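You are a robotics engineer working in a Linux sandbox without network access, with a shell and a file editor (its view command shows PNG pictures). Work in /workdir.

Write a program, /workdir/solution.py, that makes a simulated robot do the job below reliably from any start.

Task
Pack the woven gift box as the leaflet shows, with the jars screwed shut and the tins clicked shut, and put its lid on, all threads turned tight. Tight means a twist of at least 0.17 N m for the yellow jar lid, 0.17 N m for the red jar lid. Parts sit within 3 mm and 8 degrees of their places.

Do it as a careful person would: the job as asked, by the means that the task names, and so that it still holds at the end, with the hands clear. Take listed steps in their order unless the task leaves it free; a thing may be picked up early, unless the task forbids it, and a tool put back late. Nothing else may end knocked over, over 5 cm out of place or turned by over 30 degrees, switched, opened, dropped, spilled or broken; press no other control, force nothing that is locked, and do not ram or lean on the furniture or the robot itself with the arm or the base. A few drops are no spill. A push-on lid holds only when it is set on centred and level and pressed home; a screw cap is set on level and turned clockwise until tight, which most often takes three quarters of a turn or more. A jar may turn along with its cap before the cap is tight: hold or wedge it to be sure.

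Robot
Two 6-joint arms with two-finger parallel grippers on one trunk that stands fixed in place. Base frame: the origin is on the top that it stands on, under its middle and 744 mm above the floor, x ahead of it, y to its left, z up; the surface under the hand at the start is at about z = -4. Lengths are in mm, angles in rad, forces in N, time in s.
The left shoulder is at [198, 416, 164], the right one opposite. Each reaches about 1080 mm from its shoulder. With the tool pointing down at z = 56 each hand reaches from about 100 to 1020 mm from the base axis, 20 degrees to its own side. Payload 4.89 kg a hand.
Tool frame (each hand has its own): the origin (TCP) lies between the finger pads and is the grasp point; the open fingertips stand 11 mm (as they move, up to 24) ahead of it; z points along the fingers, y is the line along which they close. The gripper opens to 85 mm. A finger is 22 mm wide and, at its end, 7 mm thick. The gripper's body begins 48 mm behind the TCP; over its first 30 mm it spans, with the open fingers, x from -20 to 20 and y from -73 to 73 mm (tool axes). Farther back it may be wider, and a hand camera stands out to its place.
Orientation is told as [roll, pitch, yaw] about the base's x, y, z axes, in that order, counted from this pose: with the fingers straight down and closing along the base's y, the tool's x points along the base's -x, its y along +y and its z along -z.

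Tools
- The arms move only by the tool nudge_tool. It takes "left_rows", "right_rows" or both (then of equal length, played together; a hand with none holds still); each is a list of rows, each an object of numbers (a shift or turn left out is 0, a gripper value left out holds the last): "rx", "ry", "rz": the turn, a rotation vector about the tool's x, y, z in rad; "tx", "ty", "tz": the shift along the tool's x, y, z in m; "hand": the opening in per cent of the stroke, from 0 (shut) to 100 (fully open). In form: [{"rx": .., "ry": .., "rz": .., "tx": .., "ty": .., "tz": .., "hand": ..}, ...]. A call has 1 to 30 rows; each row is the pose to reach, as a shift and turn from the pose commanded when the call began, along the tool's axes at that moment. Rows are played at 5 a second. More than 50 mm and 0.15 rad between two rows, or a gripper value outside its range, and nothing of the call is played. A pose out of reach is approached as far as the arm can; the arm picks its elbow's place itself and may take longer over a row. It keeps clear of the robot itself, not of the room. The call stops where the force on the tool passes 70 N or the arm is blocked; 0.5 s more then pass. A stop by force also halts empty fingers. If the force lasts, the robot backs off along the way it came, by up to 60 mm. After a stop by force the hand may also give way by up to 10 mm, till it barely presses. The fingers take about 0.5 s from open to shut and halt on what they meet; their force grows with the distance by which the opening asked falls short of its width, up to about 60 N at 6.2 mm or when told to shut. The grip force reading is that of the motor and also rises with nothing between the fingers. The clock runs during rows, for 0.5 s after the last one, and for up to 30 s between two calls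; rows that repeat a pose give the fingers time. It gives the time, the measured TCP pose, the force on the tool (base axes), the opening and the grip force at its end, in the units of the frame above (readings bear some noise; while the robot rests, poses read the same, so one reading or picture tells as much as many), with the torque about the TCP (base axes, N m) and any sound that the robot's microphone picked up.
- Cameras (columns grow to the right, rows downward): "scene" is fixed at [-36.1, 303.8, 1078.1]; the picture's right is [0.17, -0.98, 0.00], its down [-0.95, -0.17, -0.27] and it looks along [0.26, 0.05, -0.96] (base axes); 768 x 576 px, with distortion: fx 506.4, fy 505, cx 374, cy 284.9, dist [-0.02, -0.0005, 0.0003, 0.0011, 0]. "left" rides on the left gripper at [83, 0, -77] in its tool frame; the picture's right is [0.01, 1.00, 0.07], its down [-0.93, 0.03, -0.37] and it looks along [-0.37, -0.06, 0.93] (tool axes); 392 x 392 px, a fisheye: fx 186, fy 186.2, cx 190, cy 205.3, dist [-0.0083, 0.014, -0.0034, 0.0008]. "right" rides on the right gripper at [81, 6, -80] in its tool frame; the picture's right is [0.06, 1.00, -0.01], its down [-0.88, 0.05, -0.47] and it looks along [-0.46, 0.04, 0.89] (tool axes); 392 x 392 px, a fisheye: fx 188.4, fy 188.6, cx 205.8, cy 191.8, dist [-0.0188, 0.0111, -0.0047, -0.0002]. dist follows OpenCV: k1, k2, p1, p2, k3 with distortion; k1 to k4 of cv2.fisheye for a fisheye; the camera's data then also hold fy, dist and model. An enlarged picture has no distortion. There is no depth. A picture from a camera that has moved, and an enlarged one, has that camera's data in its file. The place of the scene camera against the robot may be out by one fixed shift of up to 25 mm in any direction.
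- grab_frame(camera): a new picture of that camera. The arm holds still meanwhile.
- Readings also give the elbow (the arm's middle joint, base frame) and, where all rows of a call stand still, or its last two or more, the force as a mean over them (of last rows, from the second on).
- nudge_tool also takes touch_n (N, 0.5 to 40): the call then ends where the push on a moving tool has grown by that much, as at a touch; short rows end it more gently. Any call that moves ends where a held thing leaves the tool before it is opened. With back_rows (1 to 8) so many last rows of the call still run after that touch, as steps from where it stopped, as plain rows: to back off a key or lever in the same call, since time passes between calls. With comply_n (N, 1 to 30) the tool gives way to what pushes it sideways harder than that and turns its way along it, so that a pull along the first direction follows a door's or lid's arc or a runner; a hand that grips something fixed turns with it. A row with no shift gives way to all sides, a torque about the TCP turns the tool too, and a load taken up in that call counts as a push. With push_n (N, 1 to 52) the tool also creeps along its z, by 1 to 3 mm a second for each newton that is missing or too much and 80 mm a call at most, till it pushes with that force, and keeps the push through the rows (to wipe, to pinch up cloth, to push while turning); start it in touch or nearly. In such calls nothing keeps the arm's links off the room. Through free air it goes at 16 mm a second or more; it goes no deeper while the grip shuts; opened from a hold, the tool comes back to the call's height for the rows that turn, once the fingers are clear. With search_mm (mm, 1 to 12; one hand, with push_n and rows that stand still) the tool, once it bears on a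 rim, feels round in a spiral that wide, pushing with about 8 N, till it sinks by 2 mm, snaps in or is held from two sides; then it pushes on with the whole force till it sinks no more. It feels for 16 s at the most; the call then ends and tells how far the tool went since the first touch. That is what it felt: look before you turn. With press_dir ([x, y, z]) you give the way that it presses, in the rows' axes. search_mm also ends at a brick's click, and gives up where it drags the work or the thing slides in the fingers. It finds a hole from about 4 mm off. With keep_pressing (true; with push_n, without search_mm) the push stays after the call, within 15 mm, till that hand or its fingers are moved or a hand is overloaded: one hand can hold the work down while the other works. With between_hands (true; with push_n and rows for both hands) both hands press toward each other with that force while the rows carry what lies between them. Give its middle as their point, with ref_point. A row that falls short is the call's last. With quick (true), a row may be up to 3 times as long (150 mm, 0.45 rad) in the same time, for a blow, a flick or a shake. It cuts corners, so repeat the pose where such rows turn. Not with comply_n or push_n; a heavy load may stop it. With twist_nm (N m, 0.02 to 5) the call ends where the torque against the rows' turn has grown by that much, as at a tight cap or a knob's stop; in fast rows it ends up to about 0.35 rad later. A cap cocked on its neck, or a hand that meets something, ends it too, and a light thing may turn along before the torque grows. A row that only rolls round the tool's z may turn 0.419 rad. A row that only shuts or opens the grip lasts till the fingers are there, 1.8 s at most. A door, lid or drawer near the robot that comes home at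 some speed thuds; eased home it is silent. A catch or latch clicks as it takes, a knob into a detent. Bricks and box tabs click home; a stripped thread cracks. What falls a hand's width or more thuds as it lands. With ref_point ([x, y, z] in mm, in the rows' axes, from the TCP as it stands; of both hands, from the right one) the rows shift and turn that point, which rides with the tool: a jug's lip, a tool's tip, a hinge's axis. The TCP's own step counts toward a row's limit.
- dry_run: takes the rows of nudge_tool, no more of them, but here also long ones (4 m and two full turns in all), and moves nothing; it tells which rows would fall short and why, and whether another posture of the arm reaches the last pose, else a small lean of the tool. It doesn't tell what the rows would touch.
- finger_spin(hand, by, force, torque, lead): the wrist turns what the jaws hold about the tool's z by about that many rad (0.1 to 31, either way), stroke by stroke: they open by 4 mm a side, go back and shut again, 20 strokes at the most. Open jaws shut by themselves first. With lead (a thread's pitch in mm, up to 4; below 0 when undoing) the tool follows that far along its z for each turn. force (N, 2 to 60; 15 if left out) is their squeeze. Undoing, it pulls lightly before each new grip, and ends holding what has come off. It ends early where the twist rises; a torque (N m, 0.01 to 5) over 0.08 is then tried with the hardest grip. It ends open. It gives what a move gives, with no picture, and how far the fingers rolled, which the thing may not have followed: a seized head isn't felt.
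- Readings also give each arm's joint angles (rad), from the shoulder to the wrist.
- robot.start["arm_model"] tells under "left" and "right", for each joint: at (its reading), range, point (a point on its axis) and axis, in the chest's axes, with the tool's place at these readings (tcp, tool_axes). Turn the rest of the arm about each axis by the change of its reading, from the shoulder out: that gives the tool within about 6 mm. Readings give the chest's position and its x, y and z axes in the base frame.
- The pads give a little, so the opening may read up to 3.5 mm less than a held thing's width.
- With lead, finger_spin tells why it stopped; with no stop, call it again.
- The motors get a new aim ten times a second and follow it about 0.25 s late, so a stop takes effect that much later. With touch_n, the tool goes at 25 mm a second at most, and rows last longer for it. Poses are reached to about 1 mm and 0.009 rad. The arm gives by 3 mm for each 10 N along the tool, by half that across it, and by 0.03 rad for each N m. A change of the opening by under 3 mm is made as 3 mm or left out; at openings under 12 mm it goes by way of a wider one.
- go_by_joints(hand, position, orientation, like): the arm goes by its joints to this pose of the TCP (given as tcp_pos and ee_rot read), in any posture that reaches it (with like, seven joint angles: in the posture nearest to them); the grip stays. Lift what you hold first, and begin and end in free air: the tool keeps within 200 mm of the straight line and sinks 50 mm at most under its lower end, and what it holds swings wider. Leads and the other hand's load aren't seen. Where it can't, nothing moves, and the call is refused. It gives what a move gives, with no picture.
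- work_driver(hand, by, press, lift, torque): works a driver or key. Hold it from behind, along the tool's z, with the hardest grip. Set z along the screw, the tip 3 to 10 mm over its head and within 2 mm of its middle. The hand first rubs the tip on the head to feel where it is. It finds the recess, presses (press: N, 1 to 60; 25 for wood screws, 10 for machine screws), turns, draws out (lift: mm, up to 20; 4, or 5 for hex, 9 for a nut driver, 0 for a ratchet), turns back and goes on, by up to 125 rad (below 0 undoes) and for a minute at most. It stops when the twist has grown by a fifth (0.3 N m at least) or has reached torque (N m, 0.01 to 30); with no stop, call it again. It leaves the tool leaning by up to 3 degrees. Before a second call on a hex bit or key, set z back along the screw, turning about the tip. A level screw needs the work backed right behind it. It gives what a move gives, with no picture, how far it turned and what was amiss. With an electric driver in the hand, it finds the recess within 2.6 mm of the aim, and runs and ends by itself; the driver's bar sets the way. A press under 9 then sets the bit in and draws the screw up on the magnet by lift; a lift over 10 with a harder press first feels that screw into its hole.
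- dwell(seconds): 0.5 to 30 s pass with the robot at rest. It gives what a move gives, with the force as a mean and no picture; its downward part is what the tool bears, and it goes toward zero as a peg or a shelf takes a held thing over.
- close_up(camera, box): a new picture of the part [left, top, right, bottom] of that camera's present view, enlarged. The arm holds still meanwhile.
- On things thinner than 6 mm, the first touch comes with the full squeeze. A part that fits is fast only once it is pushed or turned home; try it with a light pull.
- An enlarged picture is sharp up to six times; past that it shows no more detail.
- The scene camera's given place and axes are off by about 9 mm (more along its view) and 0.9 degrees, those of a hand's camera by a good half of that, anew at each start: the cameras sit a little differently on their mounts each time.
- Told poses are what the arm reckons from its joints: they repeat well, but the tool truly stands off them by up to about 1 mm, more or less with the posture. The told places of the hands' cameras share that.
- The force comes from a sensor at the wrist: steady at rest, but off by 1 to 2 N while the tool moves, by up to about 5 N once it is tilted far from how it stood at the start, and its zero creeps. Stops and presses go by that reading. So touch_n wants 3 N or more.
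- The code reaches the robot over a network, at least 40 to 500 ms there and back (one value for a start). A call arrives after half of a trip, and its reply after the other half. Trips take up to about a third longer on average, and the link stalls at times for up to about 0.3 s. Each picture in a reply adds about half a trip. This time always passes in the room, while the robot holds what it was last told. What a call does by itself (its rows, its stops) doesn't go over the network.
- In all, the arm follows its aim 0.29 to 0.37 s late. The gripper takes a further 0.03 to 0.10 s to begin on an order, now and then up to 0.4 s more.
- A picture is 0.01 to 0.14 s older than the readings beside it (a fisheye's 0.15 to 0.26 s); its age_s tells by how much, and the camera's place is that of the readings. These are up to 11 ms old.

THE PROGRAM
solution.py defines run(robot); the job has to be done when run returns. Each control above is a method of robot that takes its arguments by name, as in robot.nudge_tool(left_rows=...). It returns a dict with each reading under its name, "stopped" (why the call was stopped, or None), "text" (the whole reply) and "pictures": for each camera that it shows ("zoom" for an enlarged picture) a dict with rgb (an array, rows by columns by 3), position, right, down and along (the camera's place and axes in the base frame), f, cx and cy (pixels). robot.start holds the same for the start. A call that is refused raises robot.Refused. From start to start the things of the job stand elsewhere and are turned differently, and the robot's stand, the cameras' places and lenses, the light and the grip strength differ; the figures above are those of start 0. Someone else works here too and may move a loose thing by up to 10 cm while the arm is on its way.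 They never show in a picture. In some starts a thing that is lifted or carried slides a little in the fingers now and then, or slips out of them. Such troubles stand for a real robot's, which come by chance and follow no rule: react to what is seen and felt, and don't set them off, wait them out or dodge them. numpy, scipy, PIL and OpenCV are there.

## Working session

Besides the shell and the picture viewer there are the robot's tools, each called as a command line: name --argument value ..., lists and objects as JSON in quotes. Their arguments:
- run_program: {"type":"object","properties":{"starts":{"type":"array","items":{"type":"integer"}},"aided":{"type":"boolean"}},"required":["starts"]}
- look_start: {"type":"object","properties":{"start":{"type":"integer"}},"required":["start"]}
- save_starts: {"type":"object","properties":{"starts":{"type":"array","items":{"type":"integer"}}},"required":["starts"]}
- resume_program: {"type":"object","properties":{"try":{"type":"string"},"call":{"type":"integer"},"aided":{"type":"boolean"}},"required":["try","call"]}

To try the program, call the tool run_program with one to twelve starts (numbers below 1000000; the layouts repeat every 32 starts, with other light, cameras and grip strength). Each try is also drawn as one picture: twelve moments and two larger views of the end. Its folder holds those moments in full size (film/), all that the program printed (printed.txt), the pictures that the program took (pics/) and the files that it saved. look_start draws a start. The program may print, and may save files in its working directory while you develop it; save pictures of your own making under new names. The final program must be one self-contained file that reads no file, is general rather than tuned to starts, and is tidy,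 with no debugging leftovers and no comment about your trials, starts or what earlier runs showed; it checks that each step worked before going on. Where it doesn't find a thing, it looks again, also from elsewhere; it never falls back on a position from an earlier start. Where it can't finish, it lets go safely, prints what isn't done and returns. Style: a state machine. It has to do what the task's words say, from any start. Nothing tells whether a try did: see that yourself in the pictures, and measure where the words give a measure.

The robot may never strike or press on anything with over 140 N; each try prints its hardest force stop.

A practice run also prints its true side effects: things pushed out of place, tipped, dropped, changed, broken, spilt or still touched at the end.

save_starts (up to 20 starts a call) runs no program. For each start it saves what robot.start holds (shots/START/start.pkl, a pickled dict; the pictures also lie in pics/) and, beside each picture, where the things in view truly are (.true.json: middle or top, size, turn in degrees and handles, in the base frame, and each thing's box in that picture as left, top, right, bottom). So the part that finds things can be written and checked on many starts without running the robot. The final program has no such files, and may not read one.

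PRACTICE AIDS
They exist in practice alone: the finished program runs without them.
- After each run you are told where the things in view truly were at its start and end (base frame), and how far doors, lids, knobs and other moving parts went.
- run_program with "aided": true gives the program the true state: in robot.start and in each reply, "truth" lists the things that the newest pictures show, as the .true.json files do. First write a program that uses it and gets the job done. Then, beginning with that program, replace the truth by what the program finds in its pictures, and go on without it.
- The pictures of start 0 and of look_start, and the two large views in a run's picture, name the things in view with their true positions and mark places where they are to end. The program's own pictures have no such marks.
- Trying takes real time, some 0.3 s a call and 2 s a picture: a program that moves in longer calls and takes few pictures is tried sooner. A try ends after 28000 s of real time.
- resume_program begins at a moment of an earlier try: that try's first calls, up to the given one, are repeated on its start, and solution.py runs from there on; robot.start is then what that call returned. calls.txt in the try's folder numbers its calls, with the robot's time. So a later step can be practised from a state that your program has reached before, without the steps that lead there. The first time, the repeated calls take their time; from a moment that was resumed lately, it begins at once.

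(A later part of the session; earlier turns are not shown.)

```bash
cd /workdir && wc -l dev/src/*.py dev/exp/h.py && ls runs | tail -5
```

```text
   121 dev/src/10_head.py
   443 dev/src/20_arms.py
   197 dev/src/30_camera.py
   148 dev/src/40_edges.py
   197 dev/src/50_things.py
   112 dev/src/60_finder.py
   251 dev/src/70_bench.py
   106 dev/src/80_grasps.py
   182 dev/src/85_hold.py
   287 dev/src/90_packer.py
    80 dev/exp/h.py
  2124 total
017_start110
017_start115
017_start123
017_start127
017_start96
```

```bash
cd /workdir && cat dev/src/10_head.py dev/src/20_arms.py
```

```text
"""Packs the woven gift box as its leaflet shows.

Lengths are in mm, angles in rad, forces in N, all in the base frame unless said otherwise.
"""
import itertools
from collections import Counter, namedtuple
from dataclasses import dataclass, field, replace
from enum import Enum, auto
from functools import cached_property, partial

import cv2
import numpy as np
from scipy import ndimage
from scipy.optimize import least_squares, linear_sum_assignment
from scipy.sparse import coo_matrix
from scipy.sparse.csgraph import connected_components
from scipy.spatial.transform import Rotation


class Setback(Exception):
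    """A step did not work out; it may be tried again."""


class Slipped(Setback):
    """The held thing has left the fingers."""


class Missing(Setback):
    """A thing is not where it was last seen."""

    def __init__(self, thing):
        super().__init__(f"the {thing.name} is not where it was last seen")
        self.thing = thing


# ---------------------------------------------------------------- geometry

UP = np.array([0.0, 0.0, 1.0])
FINGERS_DOWN = np.diag([-1.0, 1.0, -1.0])


def norm(v):
    return np.linalg.norm(v, axis=-1)


def unit(v):
    return v / (norm(v)[..., None] + 1e-12)


def wrap(angle, period=2 * np.pi):
    return (angle + period / 2) % period - period / 2


def heading(yaw):
    return np.stack([np.cos(yaw), np.sin(yaw), np.zeros_like(yaw)], -1)


def turn(rotvec):
    return Rotation.from_rotvec(rotvec).as_matrix()


def turn_vector(matrix):
    return Rotation.from_matrix(matrix).as_rotvec()


def at_height(point, z):
    return np.array([point[0], point[1], z], float)


class Pose(namedtuple("Pose", "pos rot")):
    """A place and three axes."""

    @staticmethod
    def down(pos, yaw, lean=0.0):
        """The tool pointing down, its fingertips swung ahead by lean."""
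        return Pose(np.array(pos, float), turn(UP * yaw) @ turn([0, -lean, 0]) @ FINGERS_DOWN)

    @staticmethod
    def upright(pos, yaw=0.0):
        return Pose(np.array(pos, float), turn(UP * yaw))

    def __matmul__(self, inner):
        return Pose(self.to_base(inner.pos), self.rot @ inner.rot)

    def inverse(self):
        return Pose(-self.pos @ self.rot, self.rot.T)

    def shifted(self, shift):
        return Pose(self.pos + shift, self.rot)

    def at_height(self, z):
        return Pose(at_height(self.pos, z), self.rot)

    def turned(self, yaw):
        return Pose(self.pos, turn(UP * yaw) @ self.rot)

    def to_base(self, points):
        return self.pos + np.asarray(points) @ self.rot.T

    def to_local(self, points):
        return (np.asarray(points) - self.pos) @ self.rot

    def ahead(self, distance):
        return self.shifted(distance * self.rot[:, 2])

    @property
    def bearing(self):
        """Where the x axis points, seen from above."""
        return np.arctan2(self.rot[1, 0], self.rot[0, 0])

    def split(self):
        """The tool's orientation as a yaw followed by a lean about a level axis."""
        x, y, z, w = Rotation.from_matrix(self.rot @ FINGERS_DOWN).as_quat()
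        yaw = wrap(2 * np.arctan2(z, w))
        return yaw, turn_vector(turn(-UP * yaw) @ self.rot @ FINGERS_DOWN)

    @property
    def yaw(self):
        return self.split()[0]


# ---------------------------------------------------------------- the arms' shape

SHOULDER_HEIGHT, UPPER_ARM, FOREARM = 164.0, 425.0, 392.0
WRIST_ASIDE, WRIST_AHEAD, TOOL_LENGTH = 134.0, 100.0, 242.0
JOINT_LOW = np.array([-2.92, -1.60, 0.22, -1.10, 0.25, -3.00])
JOINT_HIGH = np.array([2.92, 1.90, 2.82, 4.70, 2.90, 3.00])
STROKE = 85.0
NO_LOAD = np.zeros((0, 4))
LINK_RADII = np.array([66.0, 66.0, 50.0, 64.0, 44.0, 44.0, 44.0, 43.0])
LINK_BALLS = (4, 5, 11, 4, 12, 6, 5, 7)
TRUNK = (np.array([[0, 0, 0], [50, 0, 96], [-3, 0, 100]], float),
         np.array([[0, 0, 20], [-85, 0, 90], [-230, 0, 1000]], float),
         np.array([54.0, 34.0, 26.0]))


def tip_ahead(opening):
    """How far the fingertips stand ahead of the TCP at this opening."""
    return np.sqrt(57.0 ** 2 - (opening / 2 - 6) ** 2) - 33.0


def hand_balls(opening):
    """Balls (x, y, z, radius in the tool frame) that cover the gripper and its camera."""
    tip, half = tip_ahead(opening), opening / 2
    finger = [(x, half + 3.5, tip - back, 4.5) for x in (-7, 0, 7) for back in (4, 14, 28)]
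    finger += [(x, half + 8, tip - back, 6.5) for x in (-3, 3) for back in (12, 22, 32)]
    finger += [(0, half + 11, tip - 50, 14), (0, half + 22, tip - 54, 14),
               (0, 33 + 0.6 * half, tip - 76, 17), (0, 46 + 0.3 * half, tip - 96, 17),
               (0, 12, -68, 22), (-43, 7, -93, 18), (-43, 7, -113, 18)]
    balls = np.array(finger, float)
    return np.vstack([balls, balls * [1, -1, 1, 1], [(80, 0, -98, 27), (52, 0, -118, 14)]])


def capsule_gaps(balls, starts, ends, radii):
    """The gap between each ball and each capsule; leading axes broadcast."""
    axis = (ends - starts)[..., None, :, :]
    rel = balls[..., :, None, :3] - starts[..., None, :, :]
    along = np.clip((rel * axis).sum(-1) / (axis * axis).sum(-1), 0, 1)
    return norm(rel - along[..., None] * axis) - radii - balls[..., :, None, 3]


@dataclass
class Block:
    """An obstacle: a box with these half sizes, or an upright cylinder."""
    pose: Pose
    half: np.ndarray
    round: bool = False

    @staticmethod
    def standing(centre, yaw, half_x, half_y, top, round=False):
        pose = Pose(at_height(centre, top - 500), turn(UP * yaw))
        return Block(pose, np.array([half_x, half_y, 500.0]), round)

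    def gaps(self, balls):
        local = np.abs(self.pose.to_local(balls[..., :3]))
        if self.round:
            out = np.stack([norm(local[..., :2]), local[..., 2]], -1) - self.half[1:]
        else:
            out = local - self.half
        return norm(np.maximum(out, 0)) + np.minimum(out.max(-1), 0) - balls[..., 3]


class Arm:
    """One arm: its last readings, the pose it was told to hold, and its kinematics."""

    def __init__(self, side, start):
        self.side = side
        self.mirror = 1.0 if side == "right" else -1.0
        self.base = np.array([60.0, -420.0 * self.mirror, 0.0])
        self.read(start)
        self.aim = self.pose
        self.aim_samples = [1, 1]
        self.load = NO_LOAD

    def read(self, reply):
        side = self.side
        rot = Rotation.from_euler("xyz", reply[side + "_ee_rot"]).as_matrix() @ FINGERS_DOWN
        self.pose = Pose(np.array(reply[side + "_tcp_pos"], float), rot)
        self.joints = np.delete(reply[side + "_joint angles"], 2)
        self.opening = reply[side + "_grip_width"]
        self.squeeze = reply[side + "_gripper_force"]
        self.force = np.array(reply.get(side + "_mean force", reply[side + "_contact_force"]))
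        self.torque = np.array(reply[side + "_ft_torque"])

    def solve(self, pos, rot):
        """The joint angles, elbow up, for poses; nan where they are out of reach."""
        flip = np.array([1.0, self.mirror, 1.0])
        tool_x, tool_z = rot[..., 0] * flip, rot[..., 2] * flip
        wrist = (pos - self.base) * flip - TOOL_LENGTH * tool_z - SHOULDER_HEIGHT * UP
        with np.errstate(invalid="ignore"):
            swing = (np.arctan2(wrist[..., 1], wrist[..., 0])
                     - np.arcsin(WRIST_ASIDE / norm(wrist[..., :2])))
            ahead, aside = heading(swing), heading(swing + np.pi / 2)
            bend = np.arccos((tool_z * aside).sum(-1))
            pitch = np.arctan2(-(tool_z * ahead).sum(-1), -tool_z[..., 2])
            out = (wrist * ahead).sum(-1) - WRIST_AHEAD * np.cos(pitch)
            rise = wrist[..., 2] + WRIST_AHEAD * np.sin(pitch)
            elbow = np.arccos((out ** 2 + rise ** 2 - UPPER_ARM ** 2 - FOREARM ** 2)
                              / (2 * UPPER_ARM * FOREARM))
        shoulder = np.arctan2(out, rise) - np.arctan2(FOREARM * np.sin(elbow),
                                                      UPPER_ARM + FOREARM * np.cos(elbow))
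        back = np.sin(pitch)[..., None] * UP - np.cos(pitch)[..., None] * ahead
        roll = np.arctan2((tool_x * np.cross(tool_z, back)).sum(-1), (tool_x * back).sum(-1))
        joints = np.stack([wrap(swing), shoulder, elbow, shoulder + elbow - pitch, bend, roll], -1)
        within = ((joints >= JOINT_LOW) & (joints <= JOINT_HIGH)).all(-1)
        return np.where(within[..., None], joints, np.nan)

    def links(self, joints):
        """The ends of the capsules that cover the arm, from its foot to the gripper's body."""
        swing, shoulder, elbow, wrist, bend = (joints[..., i, None] for i in range(5))
        ahead = heading(self.mirror * swing[..., 0])
        aside = heading(self.mirror * (swing[..., 0] + np.pi / 2))

        def tipped(angle):
            return np.sin(angle) * ahead + np.cos(angle) * UP

        pitch = shoulder + elbow - wrist
        outward = tipped(pitch + np.pi / 2)
        tool_z = np.cos(bend) * aside - np.sin(bend) * tipped(pitch)
        foot = np.broadcast_to(self.base, ahead.shape)
        top = foot + SHOULDER_HEIGHT * UP
        knee = top + UPPER_ARM * tipped(shoulder)
        first = knee + FOREARM * tipped(shoulder + elbow)
        second = first + WRIST_ASIDE * aside
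        third = second + WRIST_AHEAD * outward
        starts = [foot, top, top + 138 * aside, knee + 152 * aside, knee + 7 * aside,
                  first - 12 * aside, second - 18 * outward, third - 18 * tool_z]
        ends = [top + 10 * UP, top + 152 * aside, knee + 138 * aside, knee + 7 * aside,
                first + 7 * aside, second, third, third + 125 * tool_z]
        return np.stack(starts, -2), np.stack(ends, -2)

    def link_balls(self, joints, first=0):
        """Balls that cover the links from the given one outward."""
        starts, ends = self.links(joints)
        link = np.repeat(np.arange(len(LINK_BALLS)), LINK_BALLS)
        share = np.concatenate([np.linspace(0, 1, n) for n in LINK_BALLS])[link >= first, None]
        link = link[link >= first]
        centres = starts[..., link, :] * (1 - share) + ends[..., link, :] * share
        radii = np.broadcast_to(LINK_RADII[link, None], centres.shape[:-1] + (1,))
        return np.concatenate([centres, radii], -1)

    def polar(self, pose):
        """A pose as the arm's swing, its reach, the height and the tool's yaw against the arm."""
        rel = (pose.pos - self.base) * [1, self.mirror, 1]
        reach = np.sqrt(max(rel[0] ** 2 + rel[1] ** 2 - WRIST_ASIDE ** 2, 1.0))
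        swing = wrap(np.arctan2(rel[1], rel[0]) - np.arctan2(WRIST_ASIDE, reach))
        return np.array([swing, reach, rel[2], wrap(pose.yaw - self.mirror * swing)])

    def polar_point(self, swing, reach, height):
        rel = np.asarray(reach)[..., None] * heading(swing) + WRIST_ASIDE * heading(swing + np.pi / 2)
        return self.base + rel * [1, self.mirror, 1] + np.asarray(height)[..., None] * UP


def placed_balls(balls, pos, rot):
    """Balls of the tool frame in the base frame, for one pose or many."""
    centres = pos[..., None, :] + np.einsum("...ij,mj->...mi", rot, balls[:, :3])
    return np.concatenate([centres, np.broadcast_to(balls[:, 3:], centres.shape[:-1] + (1,))], -1)


def stacked(poses):
    return np.array([p.pos for p in poses]), np.array([p.rot for p in poses])


def eased(steps):
    """Shares of a way that start and end slowly, none longer than 1 / steps."""
    count = int(np.ceil(steps)) + (2 if steps > 0.4 else 1)
    lengths = np.minimum(1.0, 0.5 * np.minimum(np.arange(1, count + 1), np.arange(count, 0, -1)))
    return np.cumsum(lengths) / lengths.sum()


def straight(start, goal, step=44.0):
    """Poses along the straight way to goal."""
    shift, spin = goal.pos - start.pos, turn_vector(goal.rot @ start.rot.T)
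    return [Pose(start.pos + share * shift, turn(share * spin) @ start.rot)
            for share in eased(max(norm(shift) / step, norm(spin) / 0.13))]


def swept(arm, start, goal, bulge=0.0):
    """Poses along a way that swings round the arm's foot, further out by bulge in its middle."""
    a, b = arm.polar(start), arm.polar(goal)
    for polar, pose in ((a, start), (b, goal)):
        roll = np.nan_to_num(arm.solve(*pose)[5], nan=-arm.mirror * polar[3])
        polar[3] = wrap(polar[3] + arm.mirror * roll) - arm.mirror * roll
    leans = start.split()[1], goal.split()[1]
    misses = start.pos - arm.polar_point(*a[:3]), goal.pos - arm.polar_point(*b[:3])

    def poses(share):
        s = share[:, None]
        swing, reach, height, yaw = (a + s * (b - a)).T
        pos = arm.polar_point(swing, reach + bulge * np.sin(np.pi * share), height)
        rot = (turn((yaw + arm.mirror * swing)[:, None] * UP)
               @ turn(leans[0] + s * (leans[1] - leans[0])) @ FINGERS_DOWN)
        return pos + misses[0] + s * (misses[1] - misses[0]), rot

    fine = np.linspace(0, 1, 60)
    pos, rot = poses(fine)
    spins = norm(turn_vector(rot[1:] @ rot[:-1].transpose(0, 2, 1)))
    cost = np.r_[0, np.cumsum(np.maximum(norm(np.diff(pos, axis=0)) / 44, spins / 0.13) + 1e-6)]
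    return [Pose(*p) for p in zip(*poses(np.interp(eased(cost[-1]) * cost[-1], cost, fine)))]


# ---------------------------------------------------------------- moving

ROOMY = 25.0
PARKS = [(swing, reach, height)
         for reach, height in ((400.0, 330.0), (330.0, 430.0))
         for swing in (-0.4, -0.9, -1.4, -1.9, -2.4, -2.85, 0.0)]


class Rig:
    """Moves the two arms, clear of each other and of the obstacles that it is told of."""

    def __init__(self, robot):
        self.robot = robot
        self.arms = [Arm(side, robot.start) for side in ("left", "right")]
        self.obstacles = lambda ignore: []
        self.sounds = []

    def other(self, arm):
        return self.arms[arm is self.arms[0]]

    def call(self, control, **arguments):
        try:
            reply = getattr(self.robot, control)(**arguments)
        except self.robot.Refused as refusal:
            raise Setback(f"{control} was refused: {refusal}") from refusal
        if "left_tcp_pos" in reply:
            for arm in self.arms:
                arm.read(reply)
        if reply.get("heard"):
            self.sounds.append(str(reply["heard"]))
        return reply

    def heard(self, word):
        return any(word in sound for sound in self.sounds)

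    # -- clearance

    def each_gap(self, arm, poses, opening=None, load=None, ignore=()):
        """For each pose the gaps to the arm itself and to each obstacle; -inf out of reach."""
        pos, rot = stacked(poses)
        joints = arm.solve(pos, rot)
        reached = ~np.isnan(joints[:, 0])
        blocks = self.obstacles(ignore)
        gaps = np.full((len(poses), 3 + len(blocks)), -np.inf)
        if not reached.any():
            return gaps
        joints = joints[reached]
        tool = np.vstack([hand_balls(arm.opening if opening is None else opening),
                          arm.load if load is None else load])
        hand = placed_balls(tool, pos[reached], rot[reached])
        balls = np.concatenate([hand, arm.link_balls(joints, 2)], 1)
        starts, ends = arm.links(joints)
        wrist = np.concatenate([hand, arm.link_balls(joints, 5)], 1)
        found = [capsule_gaps(balls, *TRUNK).min((1, 2)),
                 capsule_gaps(wrist, starts[:, :3], ends[:, :3], LINK_RADII[:3]).min((1, 2)) - 8,
                 capsule_gaps(hand, starts[:, 4:5], ends[:, 4:5], LINK_RADII[4:5]).min((1, 2)) - 8]
        gaps[reached] = np.stack(found + [block.gaps(balls).min(1) for block in blocks], 1)
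        return gaps

    def own_gaps(self, arm, poses, **how):
        return self.each_gap(arm, poses, **how).min(1)

    def strain(self, arm, poses, least=0.0, **how):
        """How cramped each pose is: near 0 with room all round, inf where it cannot be taken."""
        gaps = self.each_gap(arm, poses, **how)
        gaps[:, :3] = (gaps[:, :3] - 6) / 2
        free = (gaps[:, :3].min(1) > 0) & (gaps[:, 3:].min(1) > least)
        joints = arm.solve(*stacked(poses))
        spare = np.nan_to_num(np.minimum(joints - JOINT_LOW, JOINT_HIGH - joints))
        strain = np.exp(-np.maximum(gaps, -20) / 6).sum(1) + np.exp(-spare / 0.1).sum(1)
        return np.where(free, strain, np.inf)

    def can_make_way(self, arm, poses):
        return self.best_park(arm, poses)[1] > 8

    def mutual_gaps(self, arm, poses, other_pose=None):
        """For each pose the gap to the other arm, as it stands or at the given pose."""
        other = self.other(arm)
        other_joints = other.joints if other_pose is None else other.solve(*other_pose)
        other_hand = placed_balls(np.vstack([hand_balls(other.opening), other.load]),
                                  *(other_pose or other.pose))
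        pos, rot = stacked(poses)
        balls = np.concatenate([placed_balls(np.vstack([hand_balls(arm.opening), arm.load]), pos, rot),
                                arm.link_balls(arm.solve(pos, rot), 1)], 1)
        links = capsule_gaps(balls, *other.links(other_joints), LINK_RADII).min((1, 2))
        hands = norm(balls[..., None, :3] - other_hand[:, :3]) - balls[..., None, 3] - other_hand[:, 3]
        return np.nan_to_num(np.minimum(links, hands.min((1, 2))) - 8, nan=-np.inf)

    def gaps(self, arm, poses, **how):
        return np.minimum(self.own_gaps(arm, poses, **how), self.mutual_gaps(arm, poses))

    def parks(self, arm):
        """Poses in which an idle arm may wait, the nearest first."""
        here = arm.polar(arm.pose)[0]
        order = sorted(PARKS, key=lambda park: abs(park[0] - here) + park[2] / 200)
        return [Pose.down(arm.polar_point(*park), arm.mirror * park[0]) for park in order]

    def best_park(self, arm, poses):
        """Where the other arm best waits while this one takes these poses, and the gap left."""
        best = (None, self.mutual_gaps(arm, poses).min())
        for park in self.parks(self.other(arm)):
            if best[1] >= 2 * ROOMY:
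                break
            gap = self.mutual_gaps(arm, poses, park).min()
            if gap > best[1] + 5:
                best = (park, gap)
        return best

    def plan(self, arm, goal, height, alone):
        """A way to goal that rises, swings over at this height or more, and sinks."""
        start = arm.aim
        gaps = self.own_gaps if alone else self.gaps
        ends = np.maximum(gaps(arm, [start, goal]), [-300.0, -ROOMY])
        if np.isnan(arm.solve(*goal)[0]):
            raise Setback(f"the {arm.side} arm does not reach {np.round(goal.pos)}")
        best = (-np.inf, None)
        for more, bulge in itertools.product((0, 30, 60, 110, 190), (0, 70, -70, 160)):
            first = start.at_height(max(start.pos[2], height + more))
            last = goal.at_height(max(goal.pos[2], height + more))
            way = ((straight(start, first) if first.pos[2] > start.pos[2] else [])
                   + swept(arm, first, last, bulge)
                   + (straight(last, goal) if last.pos[2] > goal.pos[2] else []))
            places = stacked(way)[0][:, :2]
            wanted = np.minimum.reduce([np.full(len(way), 15.0)] + [
                gap - 3 + 0.05 * norm(places - end.pos[:2]) for gap, end in zip(ends, (start, goal))])
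            spare = (gaps(arm, way) - wanted).min()
            if spare >= 0:
                return way
            if spare > best[0] and (gaps(arm, way) > np.minimum(wanted, 2)).all():
                best = (spare, way)
        if best[1] is None:
            raise Setback(f"the {arm.side} arm has no free way to {np.round(goal.pos)}")
        return best[1]

    # -- motion

    def follow(self, arm, poses, opening=None, rest=0, **options):
        """Plays poses as rows. Returns why that was stopped, or None."""
        poses = list(poses) + [poses[-1]] * rest
        for first in range(0, len(poses), 30):
            part, start = poses[first:first + 30], arm.aim
            rows = []
            for pose in part:
                values = np.r_[start.to_local(pose.pos) / 1000, turn_vector(start.rot.T @ pose.rot)]
                rows.append(dict(zip(("tx", "ty", "tz", "rx", "ry", "rz"), values.tolist())))
                if opening is not None:
                    rows[-1]["hand"] = float(np.clip(100 * opening / STROKE, 0, 100))
            stopped = self.call("nudge_tool", **{arm.side + "_rows": rows}, **options)["stopped"]
            if stopped:
                self.forget_aim(arm)
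                if "left the tool" in stopped:
                    raise Slipped("it slipped out of the fingers")
                return stopped
            if "push_n" in options:
                crept = part[-1].to_local(arm.pose.pos - 0.4 * arm.force)[2]
                arm.aim = part[-1].ahead(crept)
            else:
                self.update_aim(arm, start, part[-1])
                if norm(arm.pose.pos - part[-1].pos) > 8:
                    return "the rows fell short"
        return None

    @staticmethod
    def forget_aim(arm):
        """Takes the commanded pose anew from the readings and from how the arm gives."""
        give = arm.pose.rot @ ((arm.force @ arm.pose.rot) * [0.15, 0.15, 0.3])
        arm.aim = arm.pose.shifted(-give if norm(arm.force) > 3 else 0.0)
        arm.aim_samples = [1, 1]

    @staticmethod
    def update_aim(arm, start, goal):
        """Readings scatter round the commanded pose, so their running mean tells it best."""
        shift, spin = norm(goal.pos - start.pos), norm(turn_vector(start.rot.T @ goal.rot))
        misses = [arm.pose.pos - goal.pos, turn_vector(arm.pose.rot @ goal.rot.T)]
        if shift > 120:
            arm.aim_samples[0] = min(arm.aim_samples[0], 2)
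        for i, (moved, scatter) in enumerate(((shift > 1.5, 1.3), (spin > 0.02, 0.014))):
            if norm(arm.force) > 6:
                misses[i] = np.zeros(3)
            elif np.abs(misses[i]).max() > scatter:
                arm.aim_samples[i] = 1
            elif moved:
                arm.aim_samples[i] = min(arm.aim_samples[i] + 1, 12)
                misses[i] /= arm.aim_samples[i]
            else:
                misses[i] = np.zeros(3)
        arm.aim = Pose(goal.pos + misses[0], turn(misses[1]) @ goal.rot)

    def arrive(self, arm, way, **how):
        """Follows a way through free air and checks that its end was reached."""
        stopped = self.follow(arm, way, **how)
        miss = turn_vector(arm.pose.rot @ way[-1].rot.T)
        if stopped or norm(arm.pose.pos - way[-1].pos) > 6 or norm(miss) > 0.04:
            raise Setback(f"the {arm.side} arm fell short of {np.round(way[-1].pos)} ({stopped})")

    def move(self, arm, goal, step=44.0, **how):
        self.arrive(arm, straight(arm.aim, goal, step), **how)

    def travel(self, arm, goal, height=130.0, then=(), **how):
        """Goes to goal over the things on the table; the other arm makes way first."""
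        way = self.plan(arm, goal, height, alone=True)
        park, gap = self.best_park(arm, way[::2] + [goal] + list(then))
        if park is not None:
            other = self.other(arm)
            self.arrive(other, self.plan(other, park, 200.0, alone=False))
        if gap < 15:
            way = self.plan(arm, goal, height, alone=False)
        self.arrive(arm, way, **how)

    def feel(self, arm, goal, force, step=3.0):
        """Creeps toward goal; True if something was touched on the way."""
        return self.follow(arm, straight(arm.aim, goal, step), touch_n=force) is not None

    def bear(self, arm, line, forces):
        """Pushes with each force in turn. That bends the arm, so the tool is steered back onto line."""
        for force in forces:
            miss = arm.pose.inverse() @ line
            goal = arm.aim @ Pose(miss.pos * [1, 1, 0], turn(turn_vector(miss.rot) * [1, 1, 0]))
            stopped = self.follow(arm, [goal], rest=5, push_n=force)
            if stopped or line.to_local(arm.pose.pos)[2] > 20:
                raise Setback(f"the push did not take ({stopped})")

    def grip(self, arm, opening):
        self.follow(arm, [arm.aim], opening=opening, rest=2)

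    def unfold(self, arm):
        """Brings an arm that stands in another posture into the one that is planned with."""
        if np.abs(arm.solve(*arm.pose) - arm.joints).max() < 0.1:
            return
        for park in self.parks(arm):
            orientation = Rotation.from_matrix(park.rot @ FINGERS_DOWN).as_euler("xyz")
            try:
                self.call("go_by_joints", hand=arm.side, position=park.pos.tolist(),
                          orientation=orientation.tolist(),
                          like=np.insert(arm.solve(*park), 2, 0.0).tolist())
            except Setback:
                continue
            self.forget_aim(arm)
            if np.abs(arm.solve(*arm.pose) - arm.joints).max() < 0.1:
                return
        raise Setback(f"the {arm.side} arm cannot be brought into its working posture")
```

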